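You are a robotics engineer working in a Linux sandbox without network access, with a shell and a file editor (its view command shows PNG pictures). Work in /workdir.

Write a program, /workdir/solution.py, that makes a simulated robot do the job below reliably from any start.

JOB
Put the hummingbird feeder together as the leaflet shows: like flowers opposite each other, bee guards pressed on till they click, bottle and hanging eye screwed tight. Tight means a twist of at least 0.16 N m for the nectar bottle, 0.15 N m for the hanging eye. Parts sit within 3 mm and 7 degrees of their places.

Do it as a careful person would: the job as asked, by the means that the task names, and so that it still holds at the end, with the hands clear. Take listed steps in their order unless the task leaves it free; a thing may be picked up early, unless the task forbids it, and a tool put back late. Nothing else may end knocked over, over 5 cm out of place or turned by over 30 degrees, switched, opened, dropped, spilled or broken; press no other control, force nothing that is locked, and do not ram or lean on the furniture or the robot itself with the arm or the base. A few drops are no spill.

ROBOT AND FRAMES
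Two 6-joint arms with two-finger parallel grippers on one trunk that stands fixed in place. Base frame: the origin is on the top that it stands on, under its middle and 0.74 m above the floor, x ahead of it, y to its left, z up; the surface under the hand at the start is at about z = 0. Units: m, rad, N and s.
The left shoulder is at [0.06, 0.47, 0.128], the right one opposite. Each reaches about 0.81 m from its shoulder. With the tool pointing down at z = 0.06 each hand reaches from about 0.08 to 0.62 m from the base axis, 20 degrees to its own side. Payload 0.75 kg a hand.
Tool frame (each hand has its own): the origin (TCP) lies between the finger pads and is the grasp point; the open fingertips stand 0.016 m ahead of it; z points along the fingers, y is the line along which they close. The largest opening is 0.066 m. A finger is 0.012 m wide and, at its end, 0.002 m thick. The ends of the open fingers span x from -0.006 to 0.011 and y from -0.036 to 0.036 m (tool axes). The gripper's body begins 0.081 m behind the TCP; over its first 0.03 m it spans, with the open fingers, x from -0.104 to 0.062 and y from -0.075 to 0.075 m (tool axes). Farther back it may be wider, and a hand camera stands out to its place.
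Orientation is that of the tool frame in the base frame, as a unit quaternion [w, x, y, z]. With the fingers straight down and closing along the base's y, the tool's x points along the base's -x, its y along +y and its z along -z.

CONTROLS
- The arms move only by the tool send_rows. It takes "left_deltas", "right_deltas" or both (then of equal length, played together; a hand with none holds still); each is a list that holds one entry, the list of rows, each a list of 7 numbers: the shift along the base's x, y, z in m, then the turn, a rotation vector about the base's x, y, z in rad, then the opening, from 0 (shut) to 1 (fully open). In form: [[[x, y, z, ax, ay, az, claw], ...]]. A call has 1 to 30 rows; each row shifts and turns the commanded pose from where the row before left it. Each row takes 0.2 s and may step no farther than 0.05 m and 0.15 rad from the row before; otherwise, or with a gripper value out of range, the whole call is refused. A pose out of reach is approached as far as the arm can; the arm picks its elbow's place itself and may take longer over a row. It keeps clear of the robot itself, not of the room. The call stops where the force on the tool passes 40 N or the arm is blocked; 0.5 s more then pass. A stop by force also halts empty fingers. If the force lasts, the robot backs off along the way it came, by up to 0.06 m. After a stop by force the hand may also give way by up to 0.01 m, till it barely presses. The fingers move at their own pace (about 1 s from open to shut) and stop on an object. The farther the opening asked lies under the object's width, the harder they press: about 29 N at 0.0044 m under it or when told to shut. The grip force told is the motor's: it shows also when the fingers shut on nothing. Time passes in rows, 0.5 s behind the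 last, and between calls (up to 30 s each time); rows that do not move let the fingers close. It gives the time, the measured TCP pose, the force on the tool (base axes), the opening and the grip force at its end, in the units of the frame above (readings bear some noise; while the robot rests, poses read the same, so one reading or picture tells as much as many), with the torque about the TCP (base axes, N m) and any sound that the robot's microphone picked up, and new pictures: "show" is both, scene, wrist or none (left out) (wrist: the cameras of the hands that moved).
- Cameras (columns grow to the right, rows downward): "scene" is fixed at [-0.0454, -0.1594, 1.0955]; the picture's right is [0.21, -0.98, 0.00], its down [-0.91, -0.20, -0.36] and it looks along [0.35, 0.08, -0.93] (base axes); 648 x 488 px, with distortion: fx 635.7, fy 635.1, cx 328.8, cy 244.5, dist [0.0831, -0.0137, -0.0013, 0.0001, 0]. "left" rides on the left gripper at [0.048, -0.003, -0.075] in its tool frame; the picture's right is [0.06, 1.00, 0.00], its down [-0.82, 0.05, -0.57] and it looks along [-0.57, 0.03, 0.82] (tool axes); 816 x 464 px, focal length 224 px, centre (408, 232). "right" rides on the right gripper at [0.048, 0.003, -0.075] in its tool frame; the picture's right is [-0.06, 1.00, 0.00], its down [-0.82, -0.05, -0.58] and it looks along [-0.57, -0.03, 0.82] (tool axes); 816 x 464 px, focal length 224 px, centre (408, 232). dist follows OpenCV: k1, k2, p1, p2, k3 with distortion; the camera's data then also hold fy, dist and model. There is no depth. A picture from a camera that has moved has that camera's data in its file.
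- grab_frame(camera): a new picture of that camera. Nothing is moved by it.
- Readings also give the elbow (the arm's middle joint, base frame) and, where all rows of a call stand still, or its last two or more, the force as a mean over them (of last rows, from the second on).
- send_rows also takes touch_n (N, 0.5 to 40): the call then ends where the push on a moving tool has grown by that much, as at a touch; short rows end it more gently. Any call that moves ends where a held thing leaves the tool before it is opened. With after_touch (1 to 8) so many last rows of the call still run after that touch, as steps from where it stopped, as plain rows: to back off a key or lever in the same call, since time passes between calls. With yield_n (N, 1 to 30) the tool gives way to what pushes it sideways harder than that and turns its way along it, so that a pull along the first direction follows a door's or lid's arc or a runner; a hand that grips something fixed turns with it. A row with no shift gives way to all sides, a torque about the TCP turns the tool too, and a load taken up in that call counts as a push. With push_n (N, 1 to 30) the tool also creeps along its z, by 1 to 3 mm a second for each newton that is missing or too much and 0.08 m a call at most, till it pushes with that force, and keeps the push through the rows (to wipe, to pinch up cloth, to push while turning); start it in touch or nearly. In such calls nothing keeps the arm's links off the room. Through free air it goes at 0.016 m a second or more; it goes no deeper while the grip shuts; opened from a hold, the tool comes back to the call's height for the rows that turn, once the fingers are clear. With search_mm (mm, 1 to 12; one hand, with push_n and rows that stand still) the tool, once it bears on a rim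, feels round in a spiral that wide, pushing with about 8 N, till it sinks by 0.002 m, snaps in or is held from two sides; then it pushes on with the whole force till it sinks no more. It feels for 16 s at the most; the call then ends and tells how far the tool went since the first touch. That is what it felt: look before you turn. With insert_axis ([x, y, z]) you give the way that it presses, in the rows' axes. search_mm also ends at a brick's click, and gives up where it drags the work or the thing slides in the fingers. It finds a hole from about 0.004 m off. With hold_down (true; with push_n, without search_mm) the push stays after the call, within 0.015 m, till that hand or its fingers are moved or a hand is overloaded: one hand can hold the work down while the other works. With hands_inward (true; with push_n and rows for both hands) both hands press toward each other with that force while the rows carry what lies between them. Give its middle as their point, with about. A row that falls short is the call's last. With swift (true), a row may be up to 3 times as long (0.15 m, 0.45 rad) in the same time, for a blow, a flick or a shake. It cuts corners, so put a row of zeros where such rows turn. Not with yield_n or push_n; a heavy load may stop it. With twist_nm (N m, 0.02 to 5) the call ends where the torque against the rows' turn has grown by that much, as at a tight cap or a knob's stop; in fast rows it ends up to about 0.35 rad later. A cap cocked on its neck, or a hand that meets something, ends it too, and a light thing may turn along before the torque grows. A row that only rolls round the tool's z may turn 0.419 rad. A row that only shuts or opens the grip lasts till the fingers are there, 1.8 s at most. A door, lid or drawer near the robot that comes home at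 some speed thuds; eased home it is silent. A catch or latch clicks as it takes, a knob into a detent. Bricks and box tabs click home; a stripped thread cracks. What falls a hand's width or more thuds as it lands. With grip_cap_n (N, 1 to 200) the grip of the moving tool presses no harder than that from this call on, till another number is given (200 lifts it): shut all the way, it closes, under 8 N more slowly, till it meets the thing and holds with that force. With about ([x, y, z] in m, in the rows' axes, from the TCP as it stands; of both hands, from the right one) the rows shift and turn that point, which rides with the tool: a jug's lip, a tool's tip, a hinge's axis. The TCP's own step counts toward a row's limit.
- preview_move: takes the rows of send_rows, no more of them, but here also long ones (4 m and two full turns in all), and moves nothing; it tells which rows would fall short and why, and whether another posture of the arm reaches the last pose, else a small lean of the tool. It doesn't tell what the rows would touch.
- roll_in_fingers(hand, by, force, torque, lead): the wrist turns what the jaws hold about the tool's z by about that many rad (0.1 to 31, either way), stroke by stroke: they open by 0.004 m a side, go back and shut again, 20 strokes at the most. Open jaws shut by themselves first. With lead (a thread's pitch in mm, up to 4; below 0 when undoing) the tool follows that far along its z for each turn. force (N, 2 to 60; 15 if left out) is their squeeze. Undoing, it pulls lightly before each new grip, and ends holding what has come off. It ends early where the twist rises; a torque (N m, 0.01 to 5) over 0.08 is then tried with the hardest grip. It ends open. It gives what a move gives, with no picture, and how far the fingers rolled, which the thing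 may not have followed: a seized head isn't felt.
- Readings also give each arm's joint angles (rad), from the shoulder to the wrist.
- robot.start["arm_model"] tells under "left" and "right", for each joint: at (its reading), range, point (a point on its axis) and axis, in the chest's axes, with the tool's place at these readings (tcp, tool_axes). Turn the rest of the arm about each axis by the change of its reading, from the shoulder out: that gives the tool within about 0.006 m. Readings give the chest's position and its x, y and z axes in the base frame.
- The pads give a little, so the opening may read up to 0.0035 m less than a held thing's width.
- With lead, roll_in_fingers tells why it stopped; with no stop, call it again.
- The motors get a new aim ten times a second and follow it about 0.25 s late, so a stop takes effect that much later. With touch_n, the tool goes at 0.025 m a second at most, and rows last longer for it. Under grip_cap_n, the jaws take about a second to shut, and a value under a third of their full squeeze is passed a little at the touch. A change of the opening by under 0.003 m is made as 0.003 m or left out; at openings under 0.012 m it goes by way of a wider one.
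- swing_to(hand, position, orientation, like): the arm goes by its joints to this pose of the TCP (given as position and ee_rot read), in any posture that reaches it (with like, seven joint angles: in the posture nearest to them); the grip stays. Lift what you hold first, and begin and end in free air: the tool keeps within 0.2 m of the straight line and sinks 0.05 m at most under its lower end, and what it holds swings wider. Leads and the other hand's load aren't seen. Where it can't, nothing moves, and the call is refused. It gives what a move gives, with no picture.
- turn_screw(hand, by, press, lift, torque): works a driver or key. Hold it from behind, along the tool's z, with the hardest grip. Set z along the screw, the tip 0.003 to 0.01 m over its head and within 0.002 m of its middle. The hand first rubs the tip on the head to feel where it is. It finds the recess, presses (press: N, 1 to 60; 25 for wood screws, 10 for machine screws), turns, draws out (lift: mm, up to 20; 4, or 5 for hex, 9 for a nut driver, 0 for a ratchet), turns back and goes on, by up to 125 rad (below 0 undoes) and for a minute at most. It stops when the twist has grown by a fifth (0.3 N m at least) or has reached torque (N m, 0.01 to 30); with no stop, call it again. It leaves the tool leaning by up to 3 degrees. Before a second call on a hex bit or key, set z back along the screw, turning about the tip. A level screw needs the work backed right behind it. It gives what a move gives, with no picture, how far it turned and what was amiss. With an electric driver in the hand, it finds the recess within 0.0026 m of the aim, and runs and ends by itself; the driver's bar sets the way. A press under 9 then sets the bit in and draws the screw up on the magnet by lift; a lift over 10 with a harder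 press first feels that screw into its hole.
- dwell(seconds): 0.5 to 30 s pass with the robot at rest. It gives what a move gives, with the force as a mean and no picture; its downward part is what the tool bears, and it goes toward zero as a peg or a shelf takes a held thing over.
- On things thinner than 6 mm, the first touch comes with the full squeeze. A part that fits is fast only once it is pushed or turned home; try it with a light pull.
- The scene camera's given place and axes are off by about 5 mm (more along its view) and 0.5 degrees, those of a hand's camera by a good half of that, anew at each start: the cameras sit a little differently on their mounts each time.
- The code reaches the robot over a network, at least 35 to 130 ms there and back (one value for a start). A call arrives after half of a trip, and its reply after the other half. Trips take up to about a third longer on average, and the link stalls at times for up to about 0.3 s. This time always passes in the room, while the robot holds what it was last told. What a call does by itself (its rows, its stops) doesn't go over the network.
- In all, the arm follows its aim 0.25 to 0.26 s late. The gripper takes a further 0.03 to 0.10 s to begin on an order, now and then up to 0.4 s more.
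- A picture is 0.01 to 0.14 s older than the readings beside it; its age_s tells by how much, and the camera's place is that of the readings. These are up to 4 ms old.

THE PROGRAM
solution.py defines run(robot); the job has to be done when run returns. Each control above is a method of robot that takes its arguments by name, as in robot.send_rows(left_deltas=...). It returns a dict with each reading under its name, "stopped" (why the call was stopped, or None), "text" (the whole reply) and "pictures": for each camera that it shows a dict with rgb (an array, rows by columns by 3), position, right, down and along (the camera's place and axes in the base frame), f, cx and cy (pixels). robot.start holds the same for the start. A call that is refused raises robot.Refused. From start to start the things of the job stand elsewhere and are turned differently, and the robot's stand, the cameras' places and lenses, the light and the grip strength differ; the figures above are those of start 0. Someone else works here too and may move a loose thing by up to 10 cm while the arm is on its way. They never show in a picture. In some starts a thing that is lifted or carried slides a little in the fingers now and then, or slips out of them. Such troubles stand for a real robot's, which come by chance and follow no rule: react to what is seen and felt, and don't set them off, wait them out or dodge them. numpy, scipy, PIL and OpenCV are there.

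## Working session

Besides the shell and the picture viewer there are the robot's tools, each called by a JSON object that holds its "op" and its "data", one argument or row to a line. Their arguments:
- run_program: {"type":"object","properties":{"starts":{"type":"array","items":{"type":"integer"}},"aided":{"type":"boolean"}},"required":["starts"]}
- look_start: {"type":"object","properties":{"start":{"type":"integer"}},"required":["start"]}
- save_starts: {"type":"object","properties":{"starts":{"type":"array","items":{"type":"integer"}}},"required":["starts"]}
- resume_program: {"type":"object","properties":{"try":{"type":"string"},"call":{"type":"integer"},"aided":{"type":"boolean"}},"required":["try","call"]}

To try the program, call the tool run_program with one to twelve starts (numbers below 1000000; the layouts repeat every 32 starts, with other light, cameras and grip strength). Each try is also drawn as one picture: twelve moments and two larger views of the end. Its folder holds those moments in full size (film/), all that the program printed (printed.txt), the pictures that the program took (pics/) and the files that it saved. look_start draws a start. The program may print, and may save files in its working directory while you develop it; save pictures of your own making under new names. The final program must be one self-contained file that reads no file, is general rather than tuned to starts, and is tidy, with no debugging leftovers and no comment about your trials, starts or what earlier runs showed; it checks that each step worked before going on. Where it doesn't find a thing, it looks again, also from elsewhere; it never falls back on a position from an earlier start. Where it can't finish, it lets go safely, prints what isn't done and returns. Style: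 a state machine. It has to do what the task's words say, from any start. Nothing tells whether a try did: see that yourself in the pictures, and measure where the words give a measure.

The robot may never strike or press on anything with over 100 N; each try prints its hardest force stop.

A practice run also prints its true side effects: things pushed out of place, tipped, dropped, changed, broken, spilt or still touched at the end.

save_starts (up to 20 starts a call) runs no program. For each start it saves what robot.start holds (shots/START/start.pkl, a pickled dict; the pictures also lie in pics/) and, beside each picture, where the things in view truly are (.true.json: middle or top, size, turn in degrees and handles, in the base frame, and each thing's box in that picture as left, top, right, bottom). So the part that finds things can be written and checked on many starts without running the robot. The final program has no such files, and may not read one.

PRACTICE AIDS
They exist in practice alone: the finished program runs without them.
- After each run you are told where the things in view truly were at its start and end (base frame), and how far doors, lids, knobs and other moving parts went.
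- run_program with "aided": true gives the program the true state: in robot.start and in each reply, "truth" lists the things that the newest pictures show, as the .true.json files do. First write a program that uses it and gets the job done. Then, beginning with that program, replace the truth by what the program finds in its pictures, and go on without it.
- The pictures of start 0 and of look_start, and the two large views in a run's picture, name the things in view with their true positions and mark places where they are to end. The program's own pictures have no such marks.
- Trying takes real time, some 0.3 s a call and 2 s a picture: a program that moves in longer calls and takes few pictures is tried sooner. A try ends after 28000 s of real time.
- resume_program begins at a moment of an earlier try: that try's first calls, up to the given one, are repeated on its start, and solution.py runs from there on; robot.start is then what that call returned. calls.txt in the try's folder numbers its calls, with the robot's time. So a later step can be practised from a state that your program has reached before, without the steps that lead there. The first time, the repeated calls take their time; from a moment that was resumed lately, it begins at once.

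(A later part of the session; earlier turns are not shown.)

```bash
cd /workdir; cat src/60_handling.py src/80_machine.py
```

```text
# ----------------------------------------------------------------- handling

SMALL_LEANS = np.radians([0, 12, -12, 24, -24, 36, -36, 48, -48])
RIGHTING_LEANS, OVERTURNING_LEANS, LYING_LEANS = (np.radians([sign * lean for lean in range(*span) for sign in (1, -1)])
                                                  for span in ((45, 96, 5), (95, 146, 5), (50, 171, 10)))
MOST_COMFORT = 2.0
RING_REACH, WORK_REACH, FOOTPRINT = 0.62, 0.47, PERCH_RING.radius + 0.002
WORK_AREA = np.array([[x, y] for x in np.arange(0.08, 0.52, 0.015) for y in np.arange(-0.42, 0.3, 0.015)])


def backed(hand, distance):
    return hand @ frame(-UP * distance)


class Move:
    """A way to take a part with one arm and to bring it to a goal; held is the part's pose in the hand."""

    def __init__(self, score, arm, part, grasp, goal):
        self.score, self.arm, self.part, self.grasp, self.goal = score, arm, part, grasp, goal
        self.grip, self.held = part.grip, None

    @property
    def overlap(self):
        """How far the hand must back off to have its fingertips clear of the part."""
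        skin = carry(inverse(self.grasp), np.vstack([self.part.kind.skin, self.part.hull]))
        return TIP[2] - skin[np.hypot(skin[:, 0], skin[:, 1]) < 0.035, 2].min() + 0.012

    @property
    def gripped(self):
        return -0.0045 < self.arm.width - self.grip.width < 0.003

    def hand_for(self, spot):
        """The hand, turned as planned, that has the held part's foot at this spot."""
        return frame(spot, (self.goal @ self.grasp)[:3, :3]) @ frame(-self.held[:3, 3])


class Handling:
    """Plans and makes the moves of single parts."""

    def __init__(self, scene):
        self.scene, self.room, self.carrying = scene, scene.room, None
        self.latest, self.failed = [], []

    def comfort(self, arm, hand, opening, without):
        """How well a pose of the hand suits the arm's joints and the room; one that led to trouble suits less."""
        ease = arm.ease(hand)
        if ease >= 0.03:
            ease = min(ease, arm.ease(shifted(hand, UP * 0.03)), arm.ease(backed(hand, 0.04)))
        if ease < 0.03:
            return NEVER
        body = np.vstack([arm.body(hand), arm.body(backed(hand, 0.04))])
        pads = carry(hand, np.vstack(mirrored(FINGER, opening)))
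        gap = min(self.room.gap(np.vstack([body, pads]), [*without, "table"]), body[:, 2].min(), 10 * pads[:, 2].min())
        failures = sum(other is arm and norm((pose - hand)[:3, 3]) < 0.03 and np.trace(pose[:3, :3].T @ hand[:3, :3]) > 2.75
                       for other, pose in self.failed)
        return NEVER if gap < 0.003 else min(ease / 0.5, 1.0) + min(gap / 0.012, 1.0) - 0.5 * failures

    def pick(self, arm, part, pose, lean):
        """The score of the best grasp with this lean of a part at this pose, and that grasp."""
        options = [(NEVER, None)]
        for grasp in part.grip.grasps(pose, lean):
            hand = pose @ grasp
            low = carry(hand, np.vstack(mirrored(FINGER, part.grip.opening)))[:, 2].min()
            hand = shifted(hand, UP * max(0.0, 0.0015 - low))
            options.append((self.comfort(arm, hand, part.grip.opening, part.whole), inverse(pose) @ hand))
        return max(options, key=lambda option: option[0])

    def plan(self, part, arms, leans, goals, without=()):
        """The best move to one of goals(grasp), pairs of a bonus and a pose; None if there is none."""
        best = Move(NEVER, None, part, None, None)
        for arm in arms:
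            for lean in leans:
                taking, grasp = self.pick(arm, part, part.pose, lean)
                for bonus, goal in sorted(goals(grasp), key=lambda option: -option[0]) if taking > NEVER else ():
                    score = taking + bonus - 2 * part.upright * abs(lean)
                    if score + MOST_COMFORT < best.score:
                        break
                    score += self.comfort(arm, goal @ grasp, part.grip.width + 0.008, [*part.whole, *without])
                    if score > best.score:
                        best = Move(score, arm, part, grasp, goal)
        return best if best.arm else None

    def handy_spots(self, part, count):
        """The best free places for a part, with their bonus: near the base, where the right hand works well."""
        right, base = self.scene.right, self.scene.base
        room = self.room.margin(WORK_AREA, [part]) - part.kind.radius - 0.012
        ranked = sorted(((25 * min(free, 0.05) - 12 * max(abs(right.distance(place) - 0.35) - 0.09, 0.0)
                          - 2 * norm(place - base.place) - norm(place - part.place), place)
                         for place, free in zip(WORK_AREA, room) if free > 0.008), key=lambda spot: -spot[0])
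        spots = []
        for bonus, place in ranked:
            if len(spots) < count and all(norm(place - other) > 0.045 for _, other in spots):
                spots.append((bonus, place))
        return spots

    def righting(self, part):
        """The best move that stands a lying part up, or else turns one that is on its head as far as halfway."""
        def goals(grasp):
            back = unit(np.cross(UP, grasp[:3, 2]))
            return [(bonus - 3 * tilt - 80 * drop, shifted(part.kind.resting(place, about_z(yaw) @ turn(back * tilt)), UP * drop))
                    for tilt, drop in ends for bonus, place in spots for yaw in every(18)]

        spots = self.handy_spots(part, 8)
        if part.pose[2, 2] < -0.5:
            leans, ends = OVERTURNING_LEANS, [(part.kind.halfway, drop) for drop in (0.0, 0.006, 0.015)]
        else:
            leans, ends = RIGHTING_LEANS, [(tilt, 0.0) for tilt in np.arange(0, part.kind.slack + 0.001, 0.07)]
        return self.plan(part, self.scene.arms, leans, goals)

    def shifting(self, part):
        """The best move to a handier place; a lying part is to lie so that the right hand can stand it up."""
        goals = []
        for bonus, place in self.handy_spots(part, 50 if part.upright else 20):
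            for yaw in every(12):
                goal = part.kind.resting(place, about_z(yaw) @ part.pose[:3, :3])
                if not part.upright:
                    chance = max(self.pick(self.scene.right, part, goal, lean)[0] for lean in np.radians([55, -55]))
                    goals.append((bonus + max(chance, -3.0), goal))
                elif norm(place - part.place) > 0.03:
                    goals.append((bonus, goal))
        return self.plan(part, self.scene.arms, SMALL_LEANS if part.upright else LYING_LEANS, lambda grasp: goals)

    def apart(self, part, place):
        """How far a part is from a place on the table."""
        return min(norm(place - disc[:2]) - disc[2] for piece in part.whole for disc in self.room.things[piece])

    def in_the_way(self, parts, place, spare):
        return [part for part in parts if self.apart(part, place) < FOOTPRINT + spare]

    def relocation(self, arm, reach, movable=()):
        """The best move of the base towards an arm's reach; movable parts may be in the way at the goal."""
        def cost(place):
            far = arm.distance(place) - reach + 0.01
            crowd = len(self.in_the_way(movable, place, 0.012)) + 0.3 * len(self.in_the_way(movable, place, 0.03))
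            crowd += any(part.kind is NECTAR_BOTTLE for part in self.in_the_way(movable, place, 0.04))
            return crowd + 5 * norm(place - base.place) + 6 * abs(far + 0.04) + (far > -0.01) * (4 + 40 * far)

        base = self.scene.base
        farthest = max(reach, arm.distance(base.place) - 0.03)
        spots = [(-cost(place), place) for place, free in zip(WORK_AREA, self.room.margin(WORK_AREA, [*base.whole, *movable]))
                 if free > FOOTPRINT + 0.01 and norm(place) > 0.18 and 0.3 < arm.distance(place) < farthest]
        goals = [(bonus - 0.2 * abs(wrap(spin)), on_table(*place, heading(base.pose[:3, 0]) + spin))
                 for bonus, place in spots for spin in every(12)]
        return self.plan(base, self.scene.arms, SMALL_LEANS, lambda grasp: goals, movable)

    def clearing(self, parts, place, radius):
        """A move that takes one of the parts out of a circle on the table."""
        def removal(part):
            if part is self.scene.base:
                return self.relocation(self.scene.right, WORK_REACH)
            return part.kind.slack and not part.upright and self.righting(part) or self.shifting(part)

        self.room.things["reserved"] = [(*place, radius, -1.0)]
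        move = next(filter(None, map(removal, parts)), None)
        del self.room.things["reserved"]
        return move

    def prepare(self, part):
        """Stands a part up or brings it to a handier place, or else moves a neighbour that keeps the hands from it."""
        others = sorted(self.scene.loose(*LOOSE_KINDS), key=lambda other: self.apart(other, part.place)) + [self.scene.base]
        near = [other for other in others if other is not part and self.apart(other, part.place) < 0.08]
        move = (None if part.upright else self.righting(part)) or self.shifting(part) or self.clearing(near, part.place, 0.08)
        if move is None:
            raise Trouble(f"neither hand can take the {part.kind.name}")
        self.set_down(move)

    def stage(self, arm, reach):
        """One move towards having the base within an arm's reach, with room for the ring; False if that is so."""
        base = self.scene.base
        movable = [part for part in self.scene.loose(*LOOSE_KINDS) if part.kind is not PERCH_RING]
        while True:
            free = base.riders or self.room.margin(base.place[None], base.whole + movable)[0] > FOOTPRINT
            if free and arm.distance(base.place) < reach:
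                move, place, blocking = None, base.place, [] if base.riders else self.in_the_way(movable, base.place, 0.0)
                if not blocking:
                    return False
            else:
                move = self.relocation(arm, reach, movable)
                if move is None:
                    raise Trouble("there is no place for the base")
                place, blocking = move.goal[:2, 3], self.in_the_way(movable, move.goal[:2, 3], 0.012)
            move = self.clearing(blocking, place, FOOTPRINT) if blocking else move
            if move:
                self.set_down(move)
                return True
            movable = [part for part in movable if part not in blocking]

    def seize(self, move):
        """Looks at the part till it stays put, and grips it."""
        arm, part, grip = move.arm, move.part, move.grip
        self.latest = [(arm, pose @ move.grasp) for pose in (part.pose, move.goal)]
        self.scene.use(arm)
        arm.opening, planned, axis = grip.opening, part.place, part.pose[:3, 2]
        for look in range(5):
            hover = backed(part.pose @ move.grasp, move.overlap + (0.0 if look else 0.04))
            arm.travel(hover if arm.ease(hover) > 0 else backed(part.pose @ move.grasp, move.overlap))
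            before = part.place
            self.scene.sight(arm, part)
            if norm(part.place - planned) > 0.025 or angle_between(part.pose[:3, 2], axis) > 0.4:
                raise Surprise
            if look and norm(part.place - before) < 0.002:
                break
        hand = part.pose @ move.grasp
        back = -hand[:3, 2] * 0.008
        arm.settle(backed(hand, move.overlap - 0.008), 0.0015, 3, back)
        arm.glide(hand, 0.004)
        if norm(arm.pose[:3, 3] - hand[:3, 3]) > 0.003:
            arm.settle(hand, 0.002, 2, back)
        arm.grip(0.0, grip.force)
        held = inverse(arm.pose) @ part.pose
        move.held = shifted(held, [0.0, -carry(held @ move.grasp, grip.pad)[1], 0.0])
        self.check_grip(move)

    def take(self, move):
        self.seize(move)
        self.carrying, move.arm.load = move, carry(move.held, move.part.hull)
        self.scene.lift(move.part)
        move.arm.glide(shifted(move.arm.pose, UP * 0.025), 0.01)
        self.look_in_hand(move)

    def check_grip(self, move):
        if not move.gripped:
            raise Trouble(f"the fingers do not hold the {move.part.kind.name} rightly")

    def look_in_hand(self, move, tolerance=0.0):
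        """Notes how the part sits in the fingers, if that has changed; gives the view without the part."""
        self.check_grip(move)
        view = move.arm.look()
        held = self.scene.in_hand(move.arm, move.part, move.held, view)
        if norm((held - move.held)[:3, 3]) > tolerance:
            move.held = held
        return view.without(move.part.kind.lying_shape.solids, move.arm.pose @ held)

    def slipped(self, move):
        """Whether the held part has swung or slid in the fingers since the last look."""
        before = move.held
        self.look_in_hand(move, 0.0015)
        slide = carry(move.held @ inverse(before), move.grip.pad) - move.grip.pad
        return angle_between(before[:3, 2], move.held[:3, 2]) > 0.15 or norm(slide * [1.5, 0, 1]) > 0.003

    def let_go(self, move, pose, aside=None):
        """Opens a little, brushes aside if asked to, and backs off along the fingers."""
        arm = move.arm
        arm.grip(arm.width + 0.009)
        self.carrying, arm.load = None, arm.load[:0]
        self.scene.note(move.part, pose)
        if aside is not None:
            arm.glide(shifted(arm.pose, aside), 0.002)
        arm.glide(backed(arm.pose, move.overlap), 0.01)

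    def set_down(self, move):
        self.take(move)
        self.lower(move)
        self.scene.sight(move.arm, move.part)

    def lower(self, move):
        """Sets the held part on the table at the move's goal."""
        arm = move.arm
        arm.travel(shifted(move.goal @ inverse(move.held), UP * 0.02))
        self.look_in_hand(move)
        hand = move.goal @ inverse(move.held)
        arm.descend(hand, 0.004)
        pose = arm.pose @ move.held
        self.let_go(move, levelled(pose) if pose[2, 2] > 0.9 else pose)

    def free_hands(self):
        """Puts what is still held back where it was taken, opens both hands and takes them home."""
        move, self.failed, self.latest = self.carrying, self.failed + self.latest, []
        if move and move.gripped:
            try:
                move.arm.anchor()
                move.arm.glide(shifted(move.arm.pose, UP * 0.02), 0.01)
                move.goal = move.part.pose
                self.lower(move)
            except Trouble as trouble:
                print(f"While putting the {move.part.kind.name} back: {trouble}")
        self.carrying = None
        for arm in self.scene.arms:
            arm.anchor()
            arm.grip(arm.width + 0.012)
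            arm.load = arm.load[:0]
            away = backed(arm.pose, 0.05)
            if self.room.gap(arm.outline(arm.pose)) < 0.03 and arm.ease(away) > 0:
                arm.glide(away, 0.01)
            arm.travel(arm.home)


# ------------------------------------------------------------ state machine

State = enum.Enum("State", "CALIBRATE SURVEY RING FLOWERS GUARDS BOTTLE MOAT EYE FINISH RECOVER")
MOST_TROUBLES, MOST_MOVES = 6, 40


class Job:
    """Each state makes one move and names the next state; any trouble leads to RECOVER and a new survey."""

    def __init__(self, robot):
        self.scene = Scene(robot)
        self.handling = Handling(self.scene)
        self.mounting = Mounting(self.scene, self.handling)
        self.visits, self.troubles, self.shots = collections.Counter(), collections.Counter(), None

    def run(self):
        state = State.CALIBRATE
        while state:
            self.visits[state] += 1
            try:
                state = getattr(self, state.name.lower())() if self.visits[state] <= MOST_MOVES else self.finish()
            except Surprise:
                continue
            except Trouble as trouble:
                print(f"{state.name}: {trouble}")
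                self.troubles[state] += 1
                state = State.RECOVER if self.troubles[state] <= MOST_TROUBLES else self.finish()

    def next_loose(self, *kinds):
        """The part of these kinds to take next, or None if all are on."""
        if len(self.scene.mounted(*kinds)) == sum(kind.count for kind in kinds):
            return None
        if not self.scene.loose(*kinds):
            raise Trouble(f"no loose {' or '.join(kind.name for kind in kinds)} is to be seen")
        return min(self.scene.loose(*kinds), key=lambda part: self.scene.right.distance(part.place))

    def advance(self, kinds, mount, fasten):
        """Makes one move towards having these parts on and fast; False if they are."""
        resting = [part for part in self.scene.mounted(*kinds) if not part.fast]
        part = resting[0] if resting else self.next_loose(*kinds)
        arm, reach = (self.scene.left, RING_REACH) if PERCH_RING in kinds and not resting else (self.scene.right, WORK_REACH)
        if part and not self.handling.stage(arm, reach):
            (fasten if resting else mount)(part)
        return part is not None

    def calibrate(self):
        self.shots = self.scene.tour()
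        self.scene.place_base([shot.view() for shot in self.shots], ANYHOW)
        self.scene.calibrate_both()
        return State.SURVEY

    def survey(self):
        shots, self.shots = self.shots or self.scene.tour(), None
        self.scene.survey([shot.view() for shot in shots])
        for further in (self.scene.overlook_all, self.scene.tour):
            if self.scene.missing(*LOOSE_KINDS):
                shots += further()
                self.scene.survey([shot.view() for shot in shots])
        return State.RING

    def ring(self):
        return State.RING if self.advance([PERCH_RING], self.mounting.ring, self.mounting.brush) else State.FLOWERS

    def flowers(self):
        return State.FLOWERS if self.advance([PINK_FLOWER, WHITE_FLOWER], self.mounting.flower, self.mounting.recheck) else State.GUARDS

    def guards(self):
        return State.GUARDS if self.advance([BEE_GUARD], self.mounting.guard, self.mounting.press) else State.BOTTLE

    def bottle(self):
        return State.BOTTLE if self.advance([NECTAR_BOTTLE], self.mounting.bottle, self.mounting.screw_again) else State.MOAT

    def moat(self):
        return State.MOAT if self.advance([ANT_MOAT], self.mounting.moat, self.mounting.recheck) else State.EYE

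    def eye(self):
        return State.EYE if self.advance([HANGING_EYE], self.mounting.eye, self.mounting.screw_again) else State.FINISH

    def recover(self):
        self.handling.free_hands()
        return State.SURVEY if self.visits[State.SURVEY] else State.CALIBRATE

    def finish(self):
        try:
            self.handling.free_hands()
        except Trouble as trouble:
            print(f"The hands did not get home: {trouble}")
        left = [kind.name for kind in LOOSE_KINDS if sum(part.fast for part in self.scene.mounted(kind)) < kind.count]
        print(f"Not done: {', '.join(left)}." if left else "The feeder is put together.")


def run(robot):
    Job(robot).run()
```

```bash
cd /workdir; cat src/45_finding.py src/30_parts.py src/35_room.py
```

```text
# ------------------------------------------------------------------ finding

TABLE_X, TABLE_Y = (-0.07, 0.68), (-0.57, 0.57)
ON_TABLE = [0.01, 0.01, 0.001, 0.005, 0.005, 0.2]
HIGH_UP = [0.01, 0.01, 0.005, 0.005, 0.005, 0.2]
WIDE = (16, 10, 6, 4, 3, 2)
SPINS = every(240)


def table_grid(step, z):
    return np.stack(np.meshgrid(np.arange(*TABLE_X, step), np.arange(*TABLE_Y, step), [z], indexing="ij"), -1)[:, :, 0]


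def spread(points, count):
    """So many of the points, as far apart as may be."""
    chosen, apart = [0], np.linalg.norm(points - points[0], axis=1)
    while len(chosen) < min(count, len(points)):
        chosen.append(int(np.argmax(apart)))
        apart = np.minimum(apart, np.linalg.norm(points - points[chosen[-1]], axis=1))
    return chosen


class Pattern:
    """Points that show a part's colour when it rests in one way, and points around it that do not."""

    def __init__(self, kind, axes, yaws, step, solids=None, lift=0.0):
        self.pose = shifted(kind.resting(np.zeros(2), axes), UP * lift)
        self.kind, self.yaws, self.step, self.colour = kind, yaws, step * MM, kind.shape_at(self.pose).colour
        solids = [carry(self.pose, solid) for solid in solids or kind.shape_at(self.pose).solids]
        inside = np.vstack([solid.mean(axis=0) * (1 - share) + solid * share for solid in solids for share in (0.45, 0.8)])
        self.inside = inside[spread(inside, 40)]
        plan = np.zeros((300, 300), np.uint8)
        for solid in solids:
            cv2.fillConvexPoly(plan, cv2.convexHull(np.round(solid[:, 1::-1] / MM + 150).astype(np.int32)), 1)
        away = cv2.distanceTransform(1 - plan, cv2.DIST_L2, 5) - 4 - 0.25 * np.ptp(inside[:, 2]) / MM
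        around = (np.argwhere((away > 0) & (away < 2)) - 150) * MM
        self.around = np.c_[around, np.full(len(around), inside[:, 2].mean())][spread(around, 32)]

    def proposals(self, view, count=5):
        """The poses at which the picture best matches the pattern."""
        like = likeness(self.colour, view.rgb)
        anchor = self.inside[np.argmin(np.linalg.norm(self.inside - self.inside.mean(axis=0), axis=1))]
        cells = table_grid(self.step, anchor[2]).reshape(-1, 3)
        values, seen = view.read(like, cells)
        cells = cells[seen & (values > 0.4)]
        cells = cells[::1 + len(cells) * len(self.yaws) // 40000]
        if not len(cells):
            return []
        places = np.array([cells - about_z(yaw) @ anchor for yaw in self.yaws])
        scores = 0.0
        for sign, points in ((1, self.inside), (-1, self.around)):
            values, seen = view.read(like, places[:, :, None] + np.array([points @ about_z(yaw).T for yaw in self.yaws])[:, None])
            scores = scores + sign * np.sum(values * seen, axis=-1) / (seen.sum(axis=-1) + 1.0) - 9.0 * (seen.mean(axis=-1) < 0.4)
        poses = []
        while len(poses) < count and scores.max() > 0.35:
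            k, cell = np.unravel_index(np.argmax(scores), scores.shape)
            poses.append(on_table(*places[k, cell, :2], self.yaws[k]) @ self.pose)
            scores[np.linalg.norm(places - places[k, cell], axis=-1) < 1.5 * self.kind.radius] = 0
        return poses


UPRIGHT, LYING, ON_SHOULDER, UPSIDE_DOWN = np.eye(3), about_y(math.pi / 2), about_y(2.33), np.diag([1.0, -1.0, -1.0])
HOLDER_FLOOR = 0.005
BASE_PATTERN = Pattern(FEEDER_BASE, UPRIGHT, [0.0], 5, BASE.solids[:2])
PATTERNS = [Pattern(PERCH_RING, UPRIGHT, every(32), 4),
            Pattern(NECTAR_BOTTLE, LYING, every(24) / 2, 6, GLASS[1:]),
            Pattern(NECTAR_BOTTLE, UPRIGHT, [0.0], 3, CAP.solids[:1], HOLDER_FLOOR),
            Pattern(ANT_MOAT, UPRIGHT, [0.0], 3),
            Pattern(PINK_FLOWER, UPRIGHT, every(5) / 5, 2),
            Pattern(WHITE_FLOWER, UPRIGHT, every(5) / 5, 2),
            Pattern(BEE_GUARD, UPRIGHT, [0.0], 2),
            Pattern(HANGING_EYE, about_y(math.radians(104)) @ about_z(math.pi / 2), every(24), 2),
            Pattern(HANGING_EYE, UPRIGHT, every(12) / 2, 2)]


def around_axis(view, image, pose, points):
    """An image's mean at points of a part, for every turn of SPINS about its axis, and whether all were seen."""
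    values, seen = view.read(image, carry(pose, np.array([points @ about_z(spin).T for spin in SPINS])))
    return np.sum(values * seen, axis=1) / np.maximum(seen.sum(axis=1), 1), seen.all(axis=1)


def spun_to_spouts(view, pose, riders):
    """The base's pose, turned as little as has the spouts' bores and the parts on them where the picture does."""
    light, scores = np.log(view.rgb.max(axis=-1) + 15), 0.15 * np.cos(SPINS)
    for spout in SPOUTS:
        (bore, seen), (rim, whole) = (around_axis(view, light, pose, circle(r, SPOUT_TOP, spout, 8)) for r in (0.0006, 0.003))
        scores += np.clip(rim - bore, -0.1, 0.6) * seen * whole
    for rider in riders:
        like, (*_, z, radius) = likeness(rider.shape.colour, view.rgb), rider.kind.discs[1]
        inside, outside = (around_axis(view, like, pose, carry(rider.seat, circle(radius * size, z)))[0] for size in (0.8, 1.2))
        scores += 2 * (inside - outside)
    return pose @ frame(axes=about_z(SPINS[np.argmax(scores)]))


def spun_to_spokes(view, pose):
    spokes = np.vstack([circle(radius, 0.004, count=8) for radius in (0.084, 0.087, 0.09)])
    scores = around_axis(view, 1 - likeness("wood", view.rgb), pose, spokes)[0]
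    return pose @ frame(axes=about_z(wrap(SPINS[np.argmax(scores)], math.pi / 4)))


def fit_holes(view, shape, guess, reach):
    """Shifts a small part across its axis till its holes lie on dark spots; a lone one must be ringed by its colour."""
    light, like = np.log(view.rgb.max(axis=-1) + 15), likeness(shape.colour, view.rgb)
    rims, steps = np.array(shape.holes), np.arange(-reach, reach, 0.0002)
    shifts, middles = np.stack(np.meshgrid(steps, steps, [0.0]), -1).reshape(-1, 1, 3), rims.mean(axis=1, keepdims=True)
    lone, best = len(rims) == 1, (NEVER, None)
    for spin in [0.0] if lone else every(6) / len(rims):
        rings = [(middles + (rims - middles) * size).reshape(-1, 3) @ about_z(spin) for size in (0.55, 1.5)]
        inner, outer = (view.project(carry(guess, shifts + ring)) for ring in rings)
        darker = np.clip(view.sample(outer, light) - view.sample(inner, light), 0.0, 1.0) * ~view.marked(view.hidden, outer)
        tinted = (view.sample(outer, like) - view.sample(inner, like)) * lone
        scores = np.mean(np.sqrt(darker) * (0.5 + tinted), axis=1)
        k = np.argmax(scores)
        found = Fit(guess @ frame(shifts[k, 0]), np.mean((darker[k] > 0.12) & (tinted[k] > -0.05)), darker.shape[1])
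        best = max(best, (scores[k], found), key=lambda option: option[0])
    return best[1]


def fit_resting(view, kind, guess):
    """Fits a part that rests on the table: its place and heading."""
    shape = kind.shape_at(guess)
    found = fit(view, shape, guess, HIGH_UP if shape is CAP else ON_TABLE, WIDE)
    if kind is PERCH_RING:
        found = fit(view, RING, spun_to_spokes(view, found.pose), ON_TABLE, (4, 3, 2))
    spin = turn_of(found.pose[:3, :3] @ guess[:3, :3].T)[2]
    found.pose = frame([*found.pose[:2, 3], guess[2, 3]], about_z(spin) @ guess[:3, :3])
    return found


def fit_close(view, kind, guess):
    """Fits a part from close by, where it also shows whether a flower or a guard has fallen over."""
    def resting(axes):
        return fit_resting(view, kind, kind.resting(carry(guess, kind.middle), axes))

    def sieve_shows(found):
        return kind is BEE_GUARD and fit_holes(view, SIEVE, found.pose, 0.0015).good(0.6)

    first = fit_resting(view, kind, guess)
    if kind not in ON_SPOUTS or first.pose[2, 2] > 0.9 and sieve_shows(first):
        return first
    ways = [about_z(heading(first.pose[:3, 0])) @ way for way in (UPRIGHT, UPSIDE_DOWN)]
    ways += [about_z(yaw) @ way for way in (LYING, ON_SHOULDER) for yaw in every(12) if kind is BEE_GUARD]
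    return max([first, *map(resting, ways)], key=lambda found: found.merit * (1 + 0.03 * (found is first) + sieve_shows(found)))


def sightings(view, kind):
    """Fits of this kind of part wherever a picture seems to show one."""
    guesses = [pose for pattern in PATTERNS if pattern.kind is kind for pose in pattern.proposals(view)]
    guesses += [kind.resting(carry(pose, kind.middle), about_z(math.pi) @ pose[:3, :3])
                for pose in guesses if kind.shape_at(pose) is WHOLE_BOTTLE]
    return [found for found in (fit_resting(view, kind, guess) for guess in guesses) if found.good(0.4, 10)]


def support(views, part):
    """How far the pictures that should show a part bear it out, and the part as the best of them has it."""
    total, best = 0.0, (0.0, part.pose)
    for view in views:
        seen = view.read(view.hidden, carry(part.pose, part.kind.hull))[1].mean()
        if seen > 0.4:
            found = fit_resting(view, part.kind, part.pose)
            steep = unit(view.camera[:3, 3] - part.pose[:3, 3])[2]
            total += (found.agreement - 0.4) * seen * steep ** 2
            best = max(best, (found.agreement ** 2 * seen * steep, found.pose), key=lambda option: option[0])
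    return total, Part(part.kind, best[1])


def find_parts(views, kind, count, room):
    """Up to so many parts of a kind that the pictures agree on."""
    candidates, parts = [], []
    for found in sorted((found for view in views for found in sightings(view, kind)), key=lambda found: -found.merit):
        part = Part(kind, found.pose)
        if room.margin(part.place[None])[0] > min(kind.radius / 2, 0.012) and not any(
                norm(part.place - other.place) < 0.006 and part.pose[:3, 2] @ other.pose[:3, 2] > 0.9 for other in candidates):
            candidates.append(part)
    for score, part in sorted((support(views, part) for part in candidates[:8 * count + 12]), key=lambda option: -option[0]):
        if score > 0.1 and len(parts) < count and all(norm(part.place - other.place) > kind.radius + 0.01 for other in parts):
            parts.append(part)
    return parts


def mosaic(views, z, feature):
    """A feature of the pictures, seen from above at this height and averaged over them, and where any saw it."""
    grid = table_grid(2 * MM, z)
    readings = [view.read(feature(view.rgb), grid) for view in views]
    count = sum(seen.astype(float) for _, seen in readings)
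    return grid, sum(values * seen for values, seen in readings) / np.maximum(count, 1), count > 0


def find_leaflet(views):
    """The middle of the leaflet's foot, with its x pointing behind it."""
    grid, white, seen = mosaic(views, 0.0, lambda rgb: likeness("white", rgb))
    evidence, best = (white - 0.4) * seen, (NEVER, None)
    cells = np.stack(np.mgrid[-50:51, -135:136], axis=-1) * 2 * MM
    for yaw in np.radians(np.arange(-12, 13, 2)):
        behind, aside = np.moveaxis(cells @ about_z(yaw)[:2, :2], -1, 0)
        kernel = np.where((behind > 0) & (np.abs(aside) < 0.21), 1.0, -1.0) * (np.abs(behind) < 0.03) * (np.abs(aside) < 0.26)
        score = cv2.filter2D(evidence, -1, kernel, borderType=cv2.BORDER_CONSTANT)
        cell = np.unravel_index(np.argmax(score), score.shape)
        best = max(best, (score[cell], on_table(*grid[cell][:2], yaw)), key=lambda option: option[0])
    return best[1]


def find_holder(views):
    """The bottle holder shows as a light ring of the table's colour with shade inside and outside of it."""
    grid, light, seen = mosaic(views, 0.017, lambda rgb: np.log(rgb.max(axis=-1) + 15) * likeness("wood", rgb))
    light, score = np.where(seen, light, np.nan), 0.0
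    for angle in every(32):
        inner, top, outer = (np.roll(light, np.round(-radius / 2 * about_z(angle)[:2, 0]).astype(int), axis=(0, 1))
                             for radius in (16, 23, 30))
        score = score + np.nan_to_num(np.clip(top - np.maximum(inner, outer), -0.15, 0.15), nan=-0.02)
    return grid[np.unravel_index(np.argmax(score), score.shape)][:2]


# -------------------------------------------------------------------- parts

MM = 0.001
FULL_OPENING = 0.066
SPOUTS = [np.array([0.052 * math.cos(a), 0.052 * math.sin(a), 0.0]) for a in np.radians([45, 135, 225, 315])]
SPOUT_TOP, COLLAR_TOP = 0.055, 0.047


def turned(*profile, centre=(0.0, 0.0), count=48):
    """A round solid from (radius, height) pairs in millimetres."""
    return lathe(np.array(profile) * MM, centre, count)


COLLAR = turned((23.5, 34), (23.5, 47))
ROUND_BASE = Shape("red", [turned((76, 6), (76, 11), count=72), turned((72, 11), (72, 28.5), (68.4, 34), count=72), COLLAR],
                   [circle(0.019, COLLAR_TOP)])
SPOUT = Shape("red", [turned((4, 46), (4, 54), (3, 55), count=16)], [circle(0.0016, SPOUT_TOP, count=12)])
STEMS, BORES = ([points + spout for spout in SPOUTS] for points in (SPOUT.solids[0], SPOUT.holes[0]))
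BASE = Shape("red", ROUND_BASE.solids + STEMS, ROUND_BASE.holes + BORES)
RINGED_BASE = Shape("red", [turned((73.5, 22.7), (72, 28.5), (68.4, 34), count=72), COLLAR] + STEMS, BASE.holes)


def hoop(profile, count, corners=3):
    """A ring with this cross-section, (radius, height) pairs in millimetres, as convex pieces."""
    return [np.array([[r * math.cos(a), r * math.sin(a), z] for r, z in profile
                      for a in np.linspace(k, k + 1, corners) * 2 * math.pi / count]) * MM for k in range(count)]


def tube(radius, z, thickness):
    return circle(thickness, 0, (radius, z), 8)[:, :2]


PETALS = circle(0.01155, 0, count=5)
FLOWERS = {name: Shape(colour, [turned((6.85, 5.7), (6.85, 11.6), centre=p, count=14) for p in PETALS]
                         + [turned((10.5, 0), (10.5, 12), count=20)], [circle(0.00485, z, count=16) for z in (0.012, 0.0)])
           for name, colour in (("pink", "pink"), ("white", "ivory"))}
GUARD = Shape("yellow", [turned((7.85, 0), (7.85, 10.9), (4.2, 14.5), count=24)], [circle(0.0049, 0.0, count=16)])
SIEVE = Shape("yellow", [], [circle(0.0008, 0.0145, hole, 6) for hole in circle(0.00265, 0, count=6)])
MOAT = Shape("green", [turned((23.4, 0), (27.7, 17.2))], [circle(0.0045, 0.011, count=16)])
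SPOKE = np.array([[r, y, z] for r in (78, 97) for y in (-2.6, 2.6) for z in (0.8, 4)]) * MM
RING = Shape("green", hoop([(74.3, 0), (74.3, 11.7), (78.2, 11.7), (78.2, 0)], 24) + hoop(tube(97.4, 2.6, 2.5), 24)
             + [SPOKE @ about_z(k * math.pi / 4).T for k in range(8)])
EYE_RING_HEIGHT = 0.0307
EYE = Shape("black", [turned((11.4, -0.2), (11.4, 11.5), (7.5, 17.5), count=24)]
            + [piece[:, [0, 2, 1]] + UP * EYE_RING_HEIGHT for piece in hoop(tube(14, 0, 3.5), 12, 2)])
CLOSE_EYE = Shape("dim", EYE.solids)
CAP_TOP, STUD_TOP, HUB_TOP = 0.122, 0.141, 0.011
CAP = Shape("glossy red", [turned((23, 119), (23, 122)), turned((3.5, 122), (3.5, 141), count=16)])
STUD = Shape("red", [turned((3.5, 133), (3.5, 141), count=16)])
BOTTLE = Shape("glossy red", CAP.solids + [turned((22.8, 14.7), (22.8, 17.4))])
GLASS = [turned((17.8, 0.3), (17.8, 15), count=24), turned((20.8, 17.4), (20.8, 26.3), count=24),
         turned((20.8, 26.3), (27.5, 47), (27.5, 113.3), (22.6, 119), count=24)]
WHOLE_BOTTLE = Shape("glass", BOTTLE.solids + GLASS)
LEAFLET_LEAN = math.radians(27)
LEAFLET = np.array([[0.0, y, z] for y in np.linspace(-0.215, 0.215, 20) for z in np.linspace(-0.005, 0.305, 16)])


def mirrored(points, opening):
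    return [(np.array(points) * MM + [0, opening / 2, 0]) * [1, side, 1] for side in (-1, 1)]


def fingers(opening):
    return mirrored([[8.4, -0.1, 15.2], [-1.5, -0.1, 15.2], [8.4, 1.6, 15.2],
                     [19.1, 27, -40], [-21.4, 5.4, -40], [-21.4, 27, -40]], opening)


def finger_roots(opening):
    return mirrored([[27, 17, -40], [27, 300, -40], [-24, 4, -40], [-30, 4, -55], [-200, 4, -60], [-200, 300, -60]], opening)


# ---------------------------------------------------------------- clearance

BODY = np.array([[x, y, z] for z in (-0.081, -0.13) for x, y in
                 [(0.062, -0.03), (0.062, 0), (0.062, 0.03), (-0.104, -0.025), (-0.104, 0.025), (-0.07, -0.03), (-0.07, 0.03)]
                 + [(x, y) for x in (-0.035, 0.0, 0.035) for y in (-0.075, -0.04, 0.04, 0.075)]]
                + [[0.062, y, -0.066] for y in (-0.02, 0.02)] + [[0.0, 0.0, -0.07]])
FINGER = np.array([[x, y, z] for xs, ys, z in [((-2, 8), (2,), 15), ((-7, 11), (8,), 0), ((-12, 14), (15,), -14),
                                              ((-17, 17), (3, 22), -28), ((-22, 25), (5, 22, 40), -40),
                                              ((-30, 25), (5, 42), -62)] for x in xs for y in ys])
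FIXTURES = [(0.0, 0.0, 0.05, 0.06), (-0.02, 0.0, 0.04, 1.0), (0.03, 0.47, 0.12, 0.05), (0.03, -0.47, 0.12, 0.05),
            (0.06, 0.47, 0.092, 0.21), (0.06, -0.47, 0.092, 0.21)]


def beyond(*sides):
    """The distance from a convex body, given the distances beyond its sides."""
    return np.sqrt(sum(np.maximum(side, 0) ** 2 for side in sides)) + np.minimum(np.max(sides, axis=0), 0)


class Room:
    """What the arms keep clear of: the table, the leaflet and upright cylinders (x, y, radius, top)."""

    def __init__(self):
        self.things = {}
        self.put_leaflet(on_table(0.45, 0.0), 0.32)

    def put_leaflet(self, foot, half_width=0.22):
        self.panel, self.half_width = foot @ frame(axes=about_y(LEAFLET_LEAN)), half_width

    def from_leaflet(self, points):
        behind, aside, up = ((points - self.panel[:3, 3]) @ self.panel[:3, :3]).T
        return beyond(-behind, np.abs(aside) - self.half_width, up - 0.3)

    def cylinders(self, without):
        return np.array(FIXTURES + [c for name, thing in self.things.items() if name not in without for c in thing]).T

    def gap(self, points, without=()):
        """The least distance of the points from anything but the named things."""
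        x, y, radius, top = self.cylinders(without)
        apart = beyond(np.hypot(points[:, :1] - x, points[:, 1:2] - y) - radius, points[:, 2:] - top)
        least = min(apart.min(), self.from_leaflet(points).min())
        return float(least if "table" in without else min(least, points[:, 2].min()))

    def margin(self, places, without=()):
        """How far places on the table are from anything but the named things."""
        x, y, radius, _ = self.cylinders(without)
        apart = np.hypot(places[:, :1] - x, places[:, 1:2] - y) - radius
        return np.minimum(apart.min(axis=1), self.from_leaflet(np.c_[places, np.zeros(len(places))]))
```

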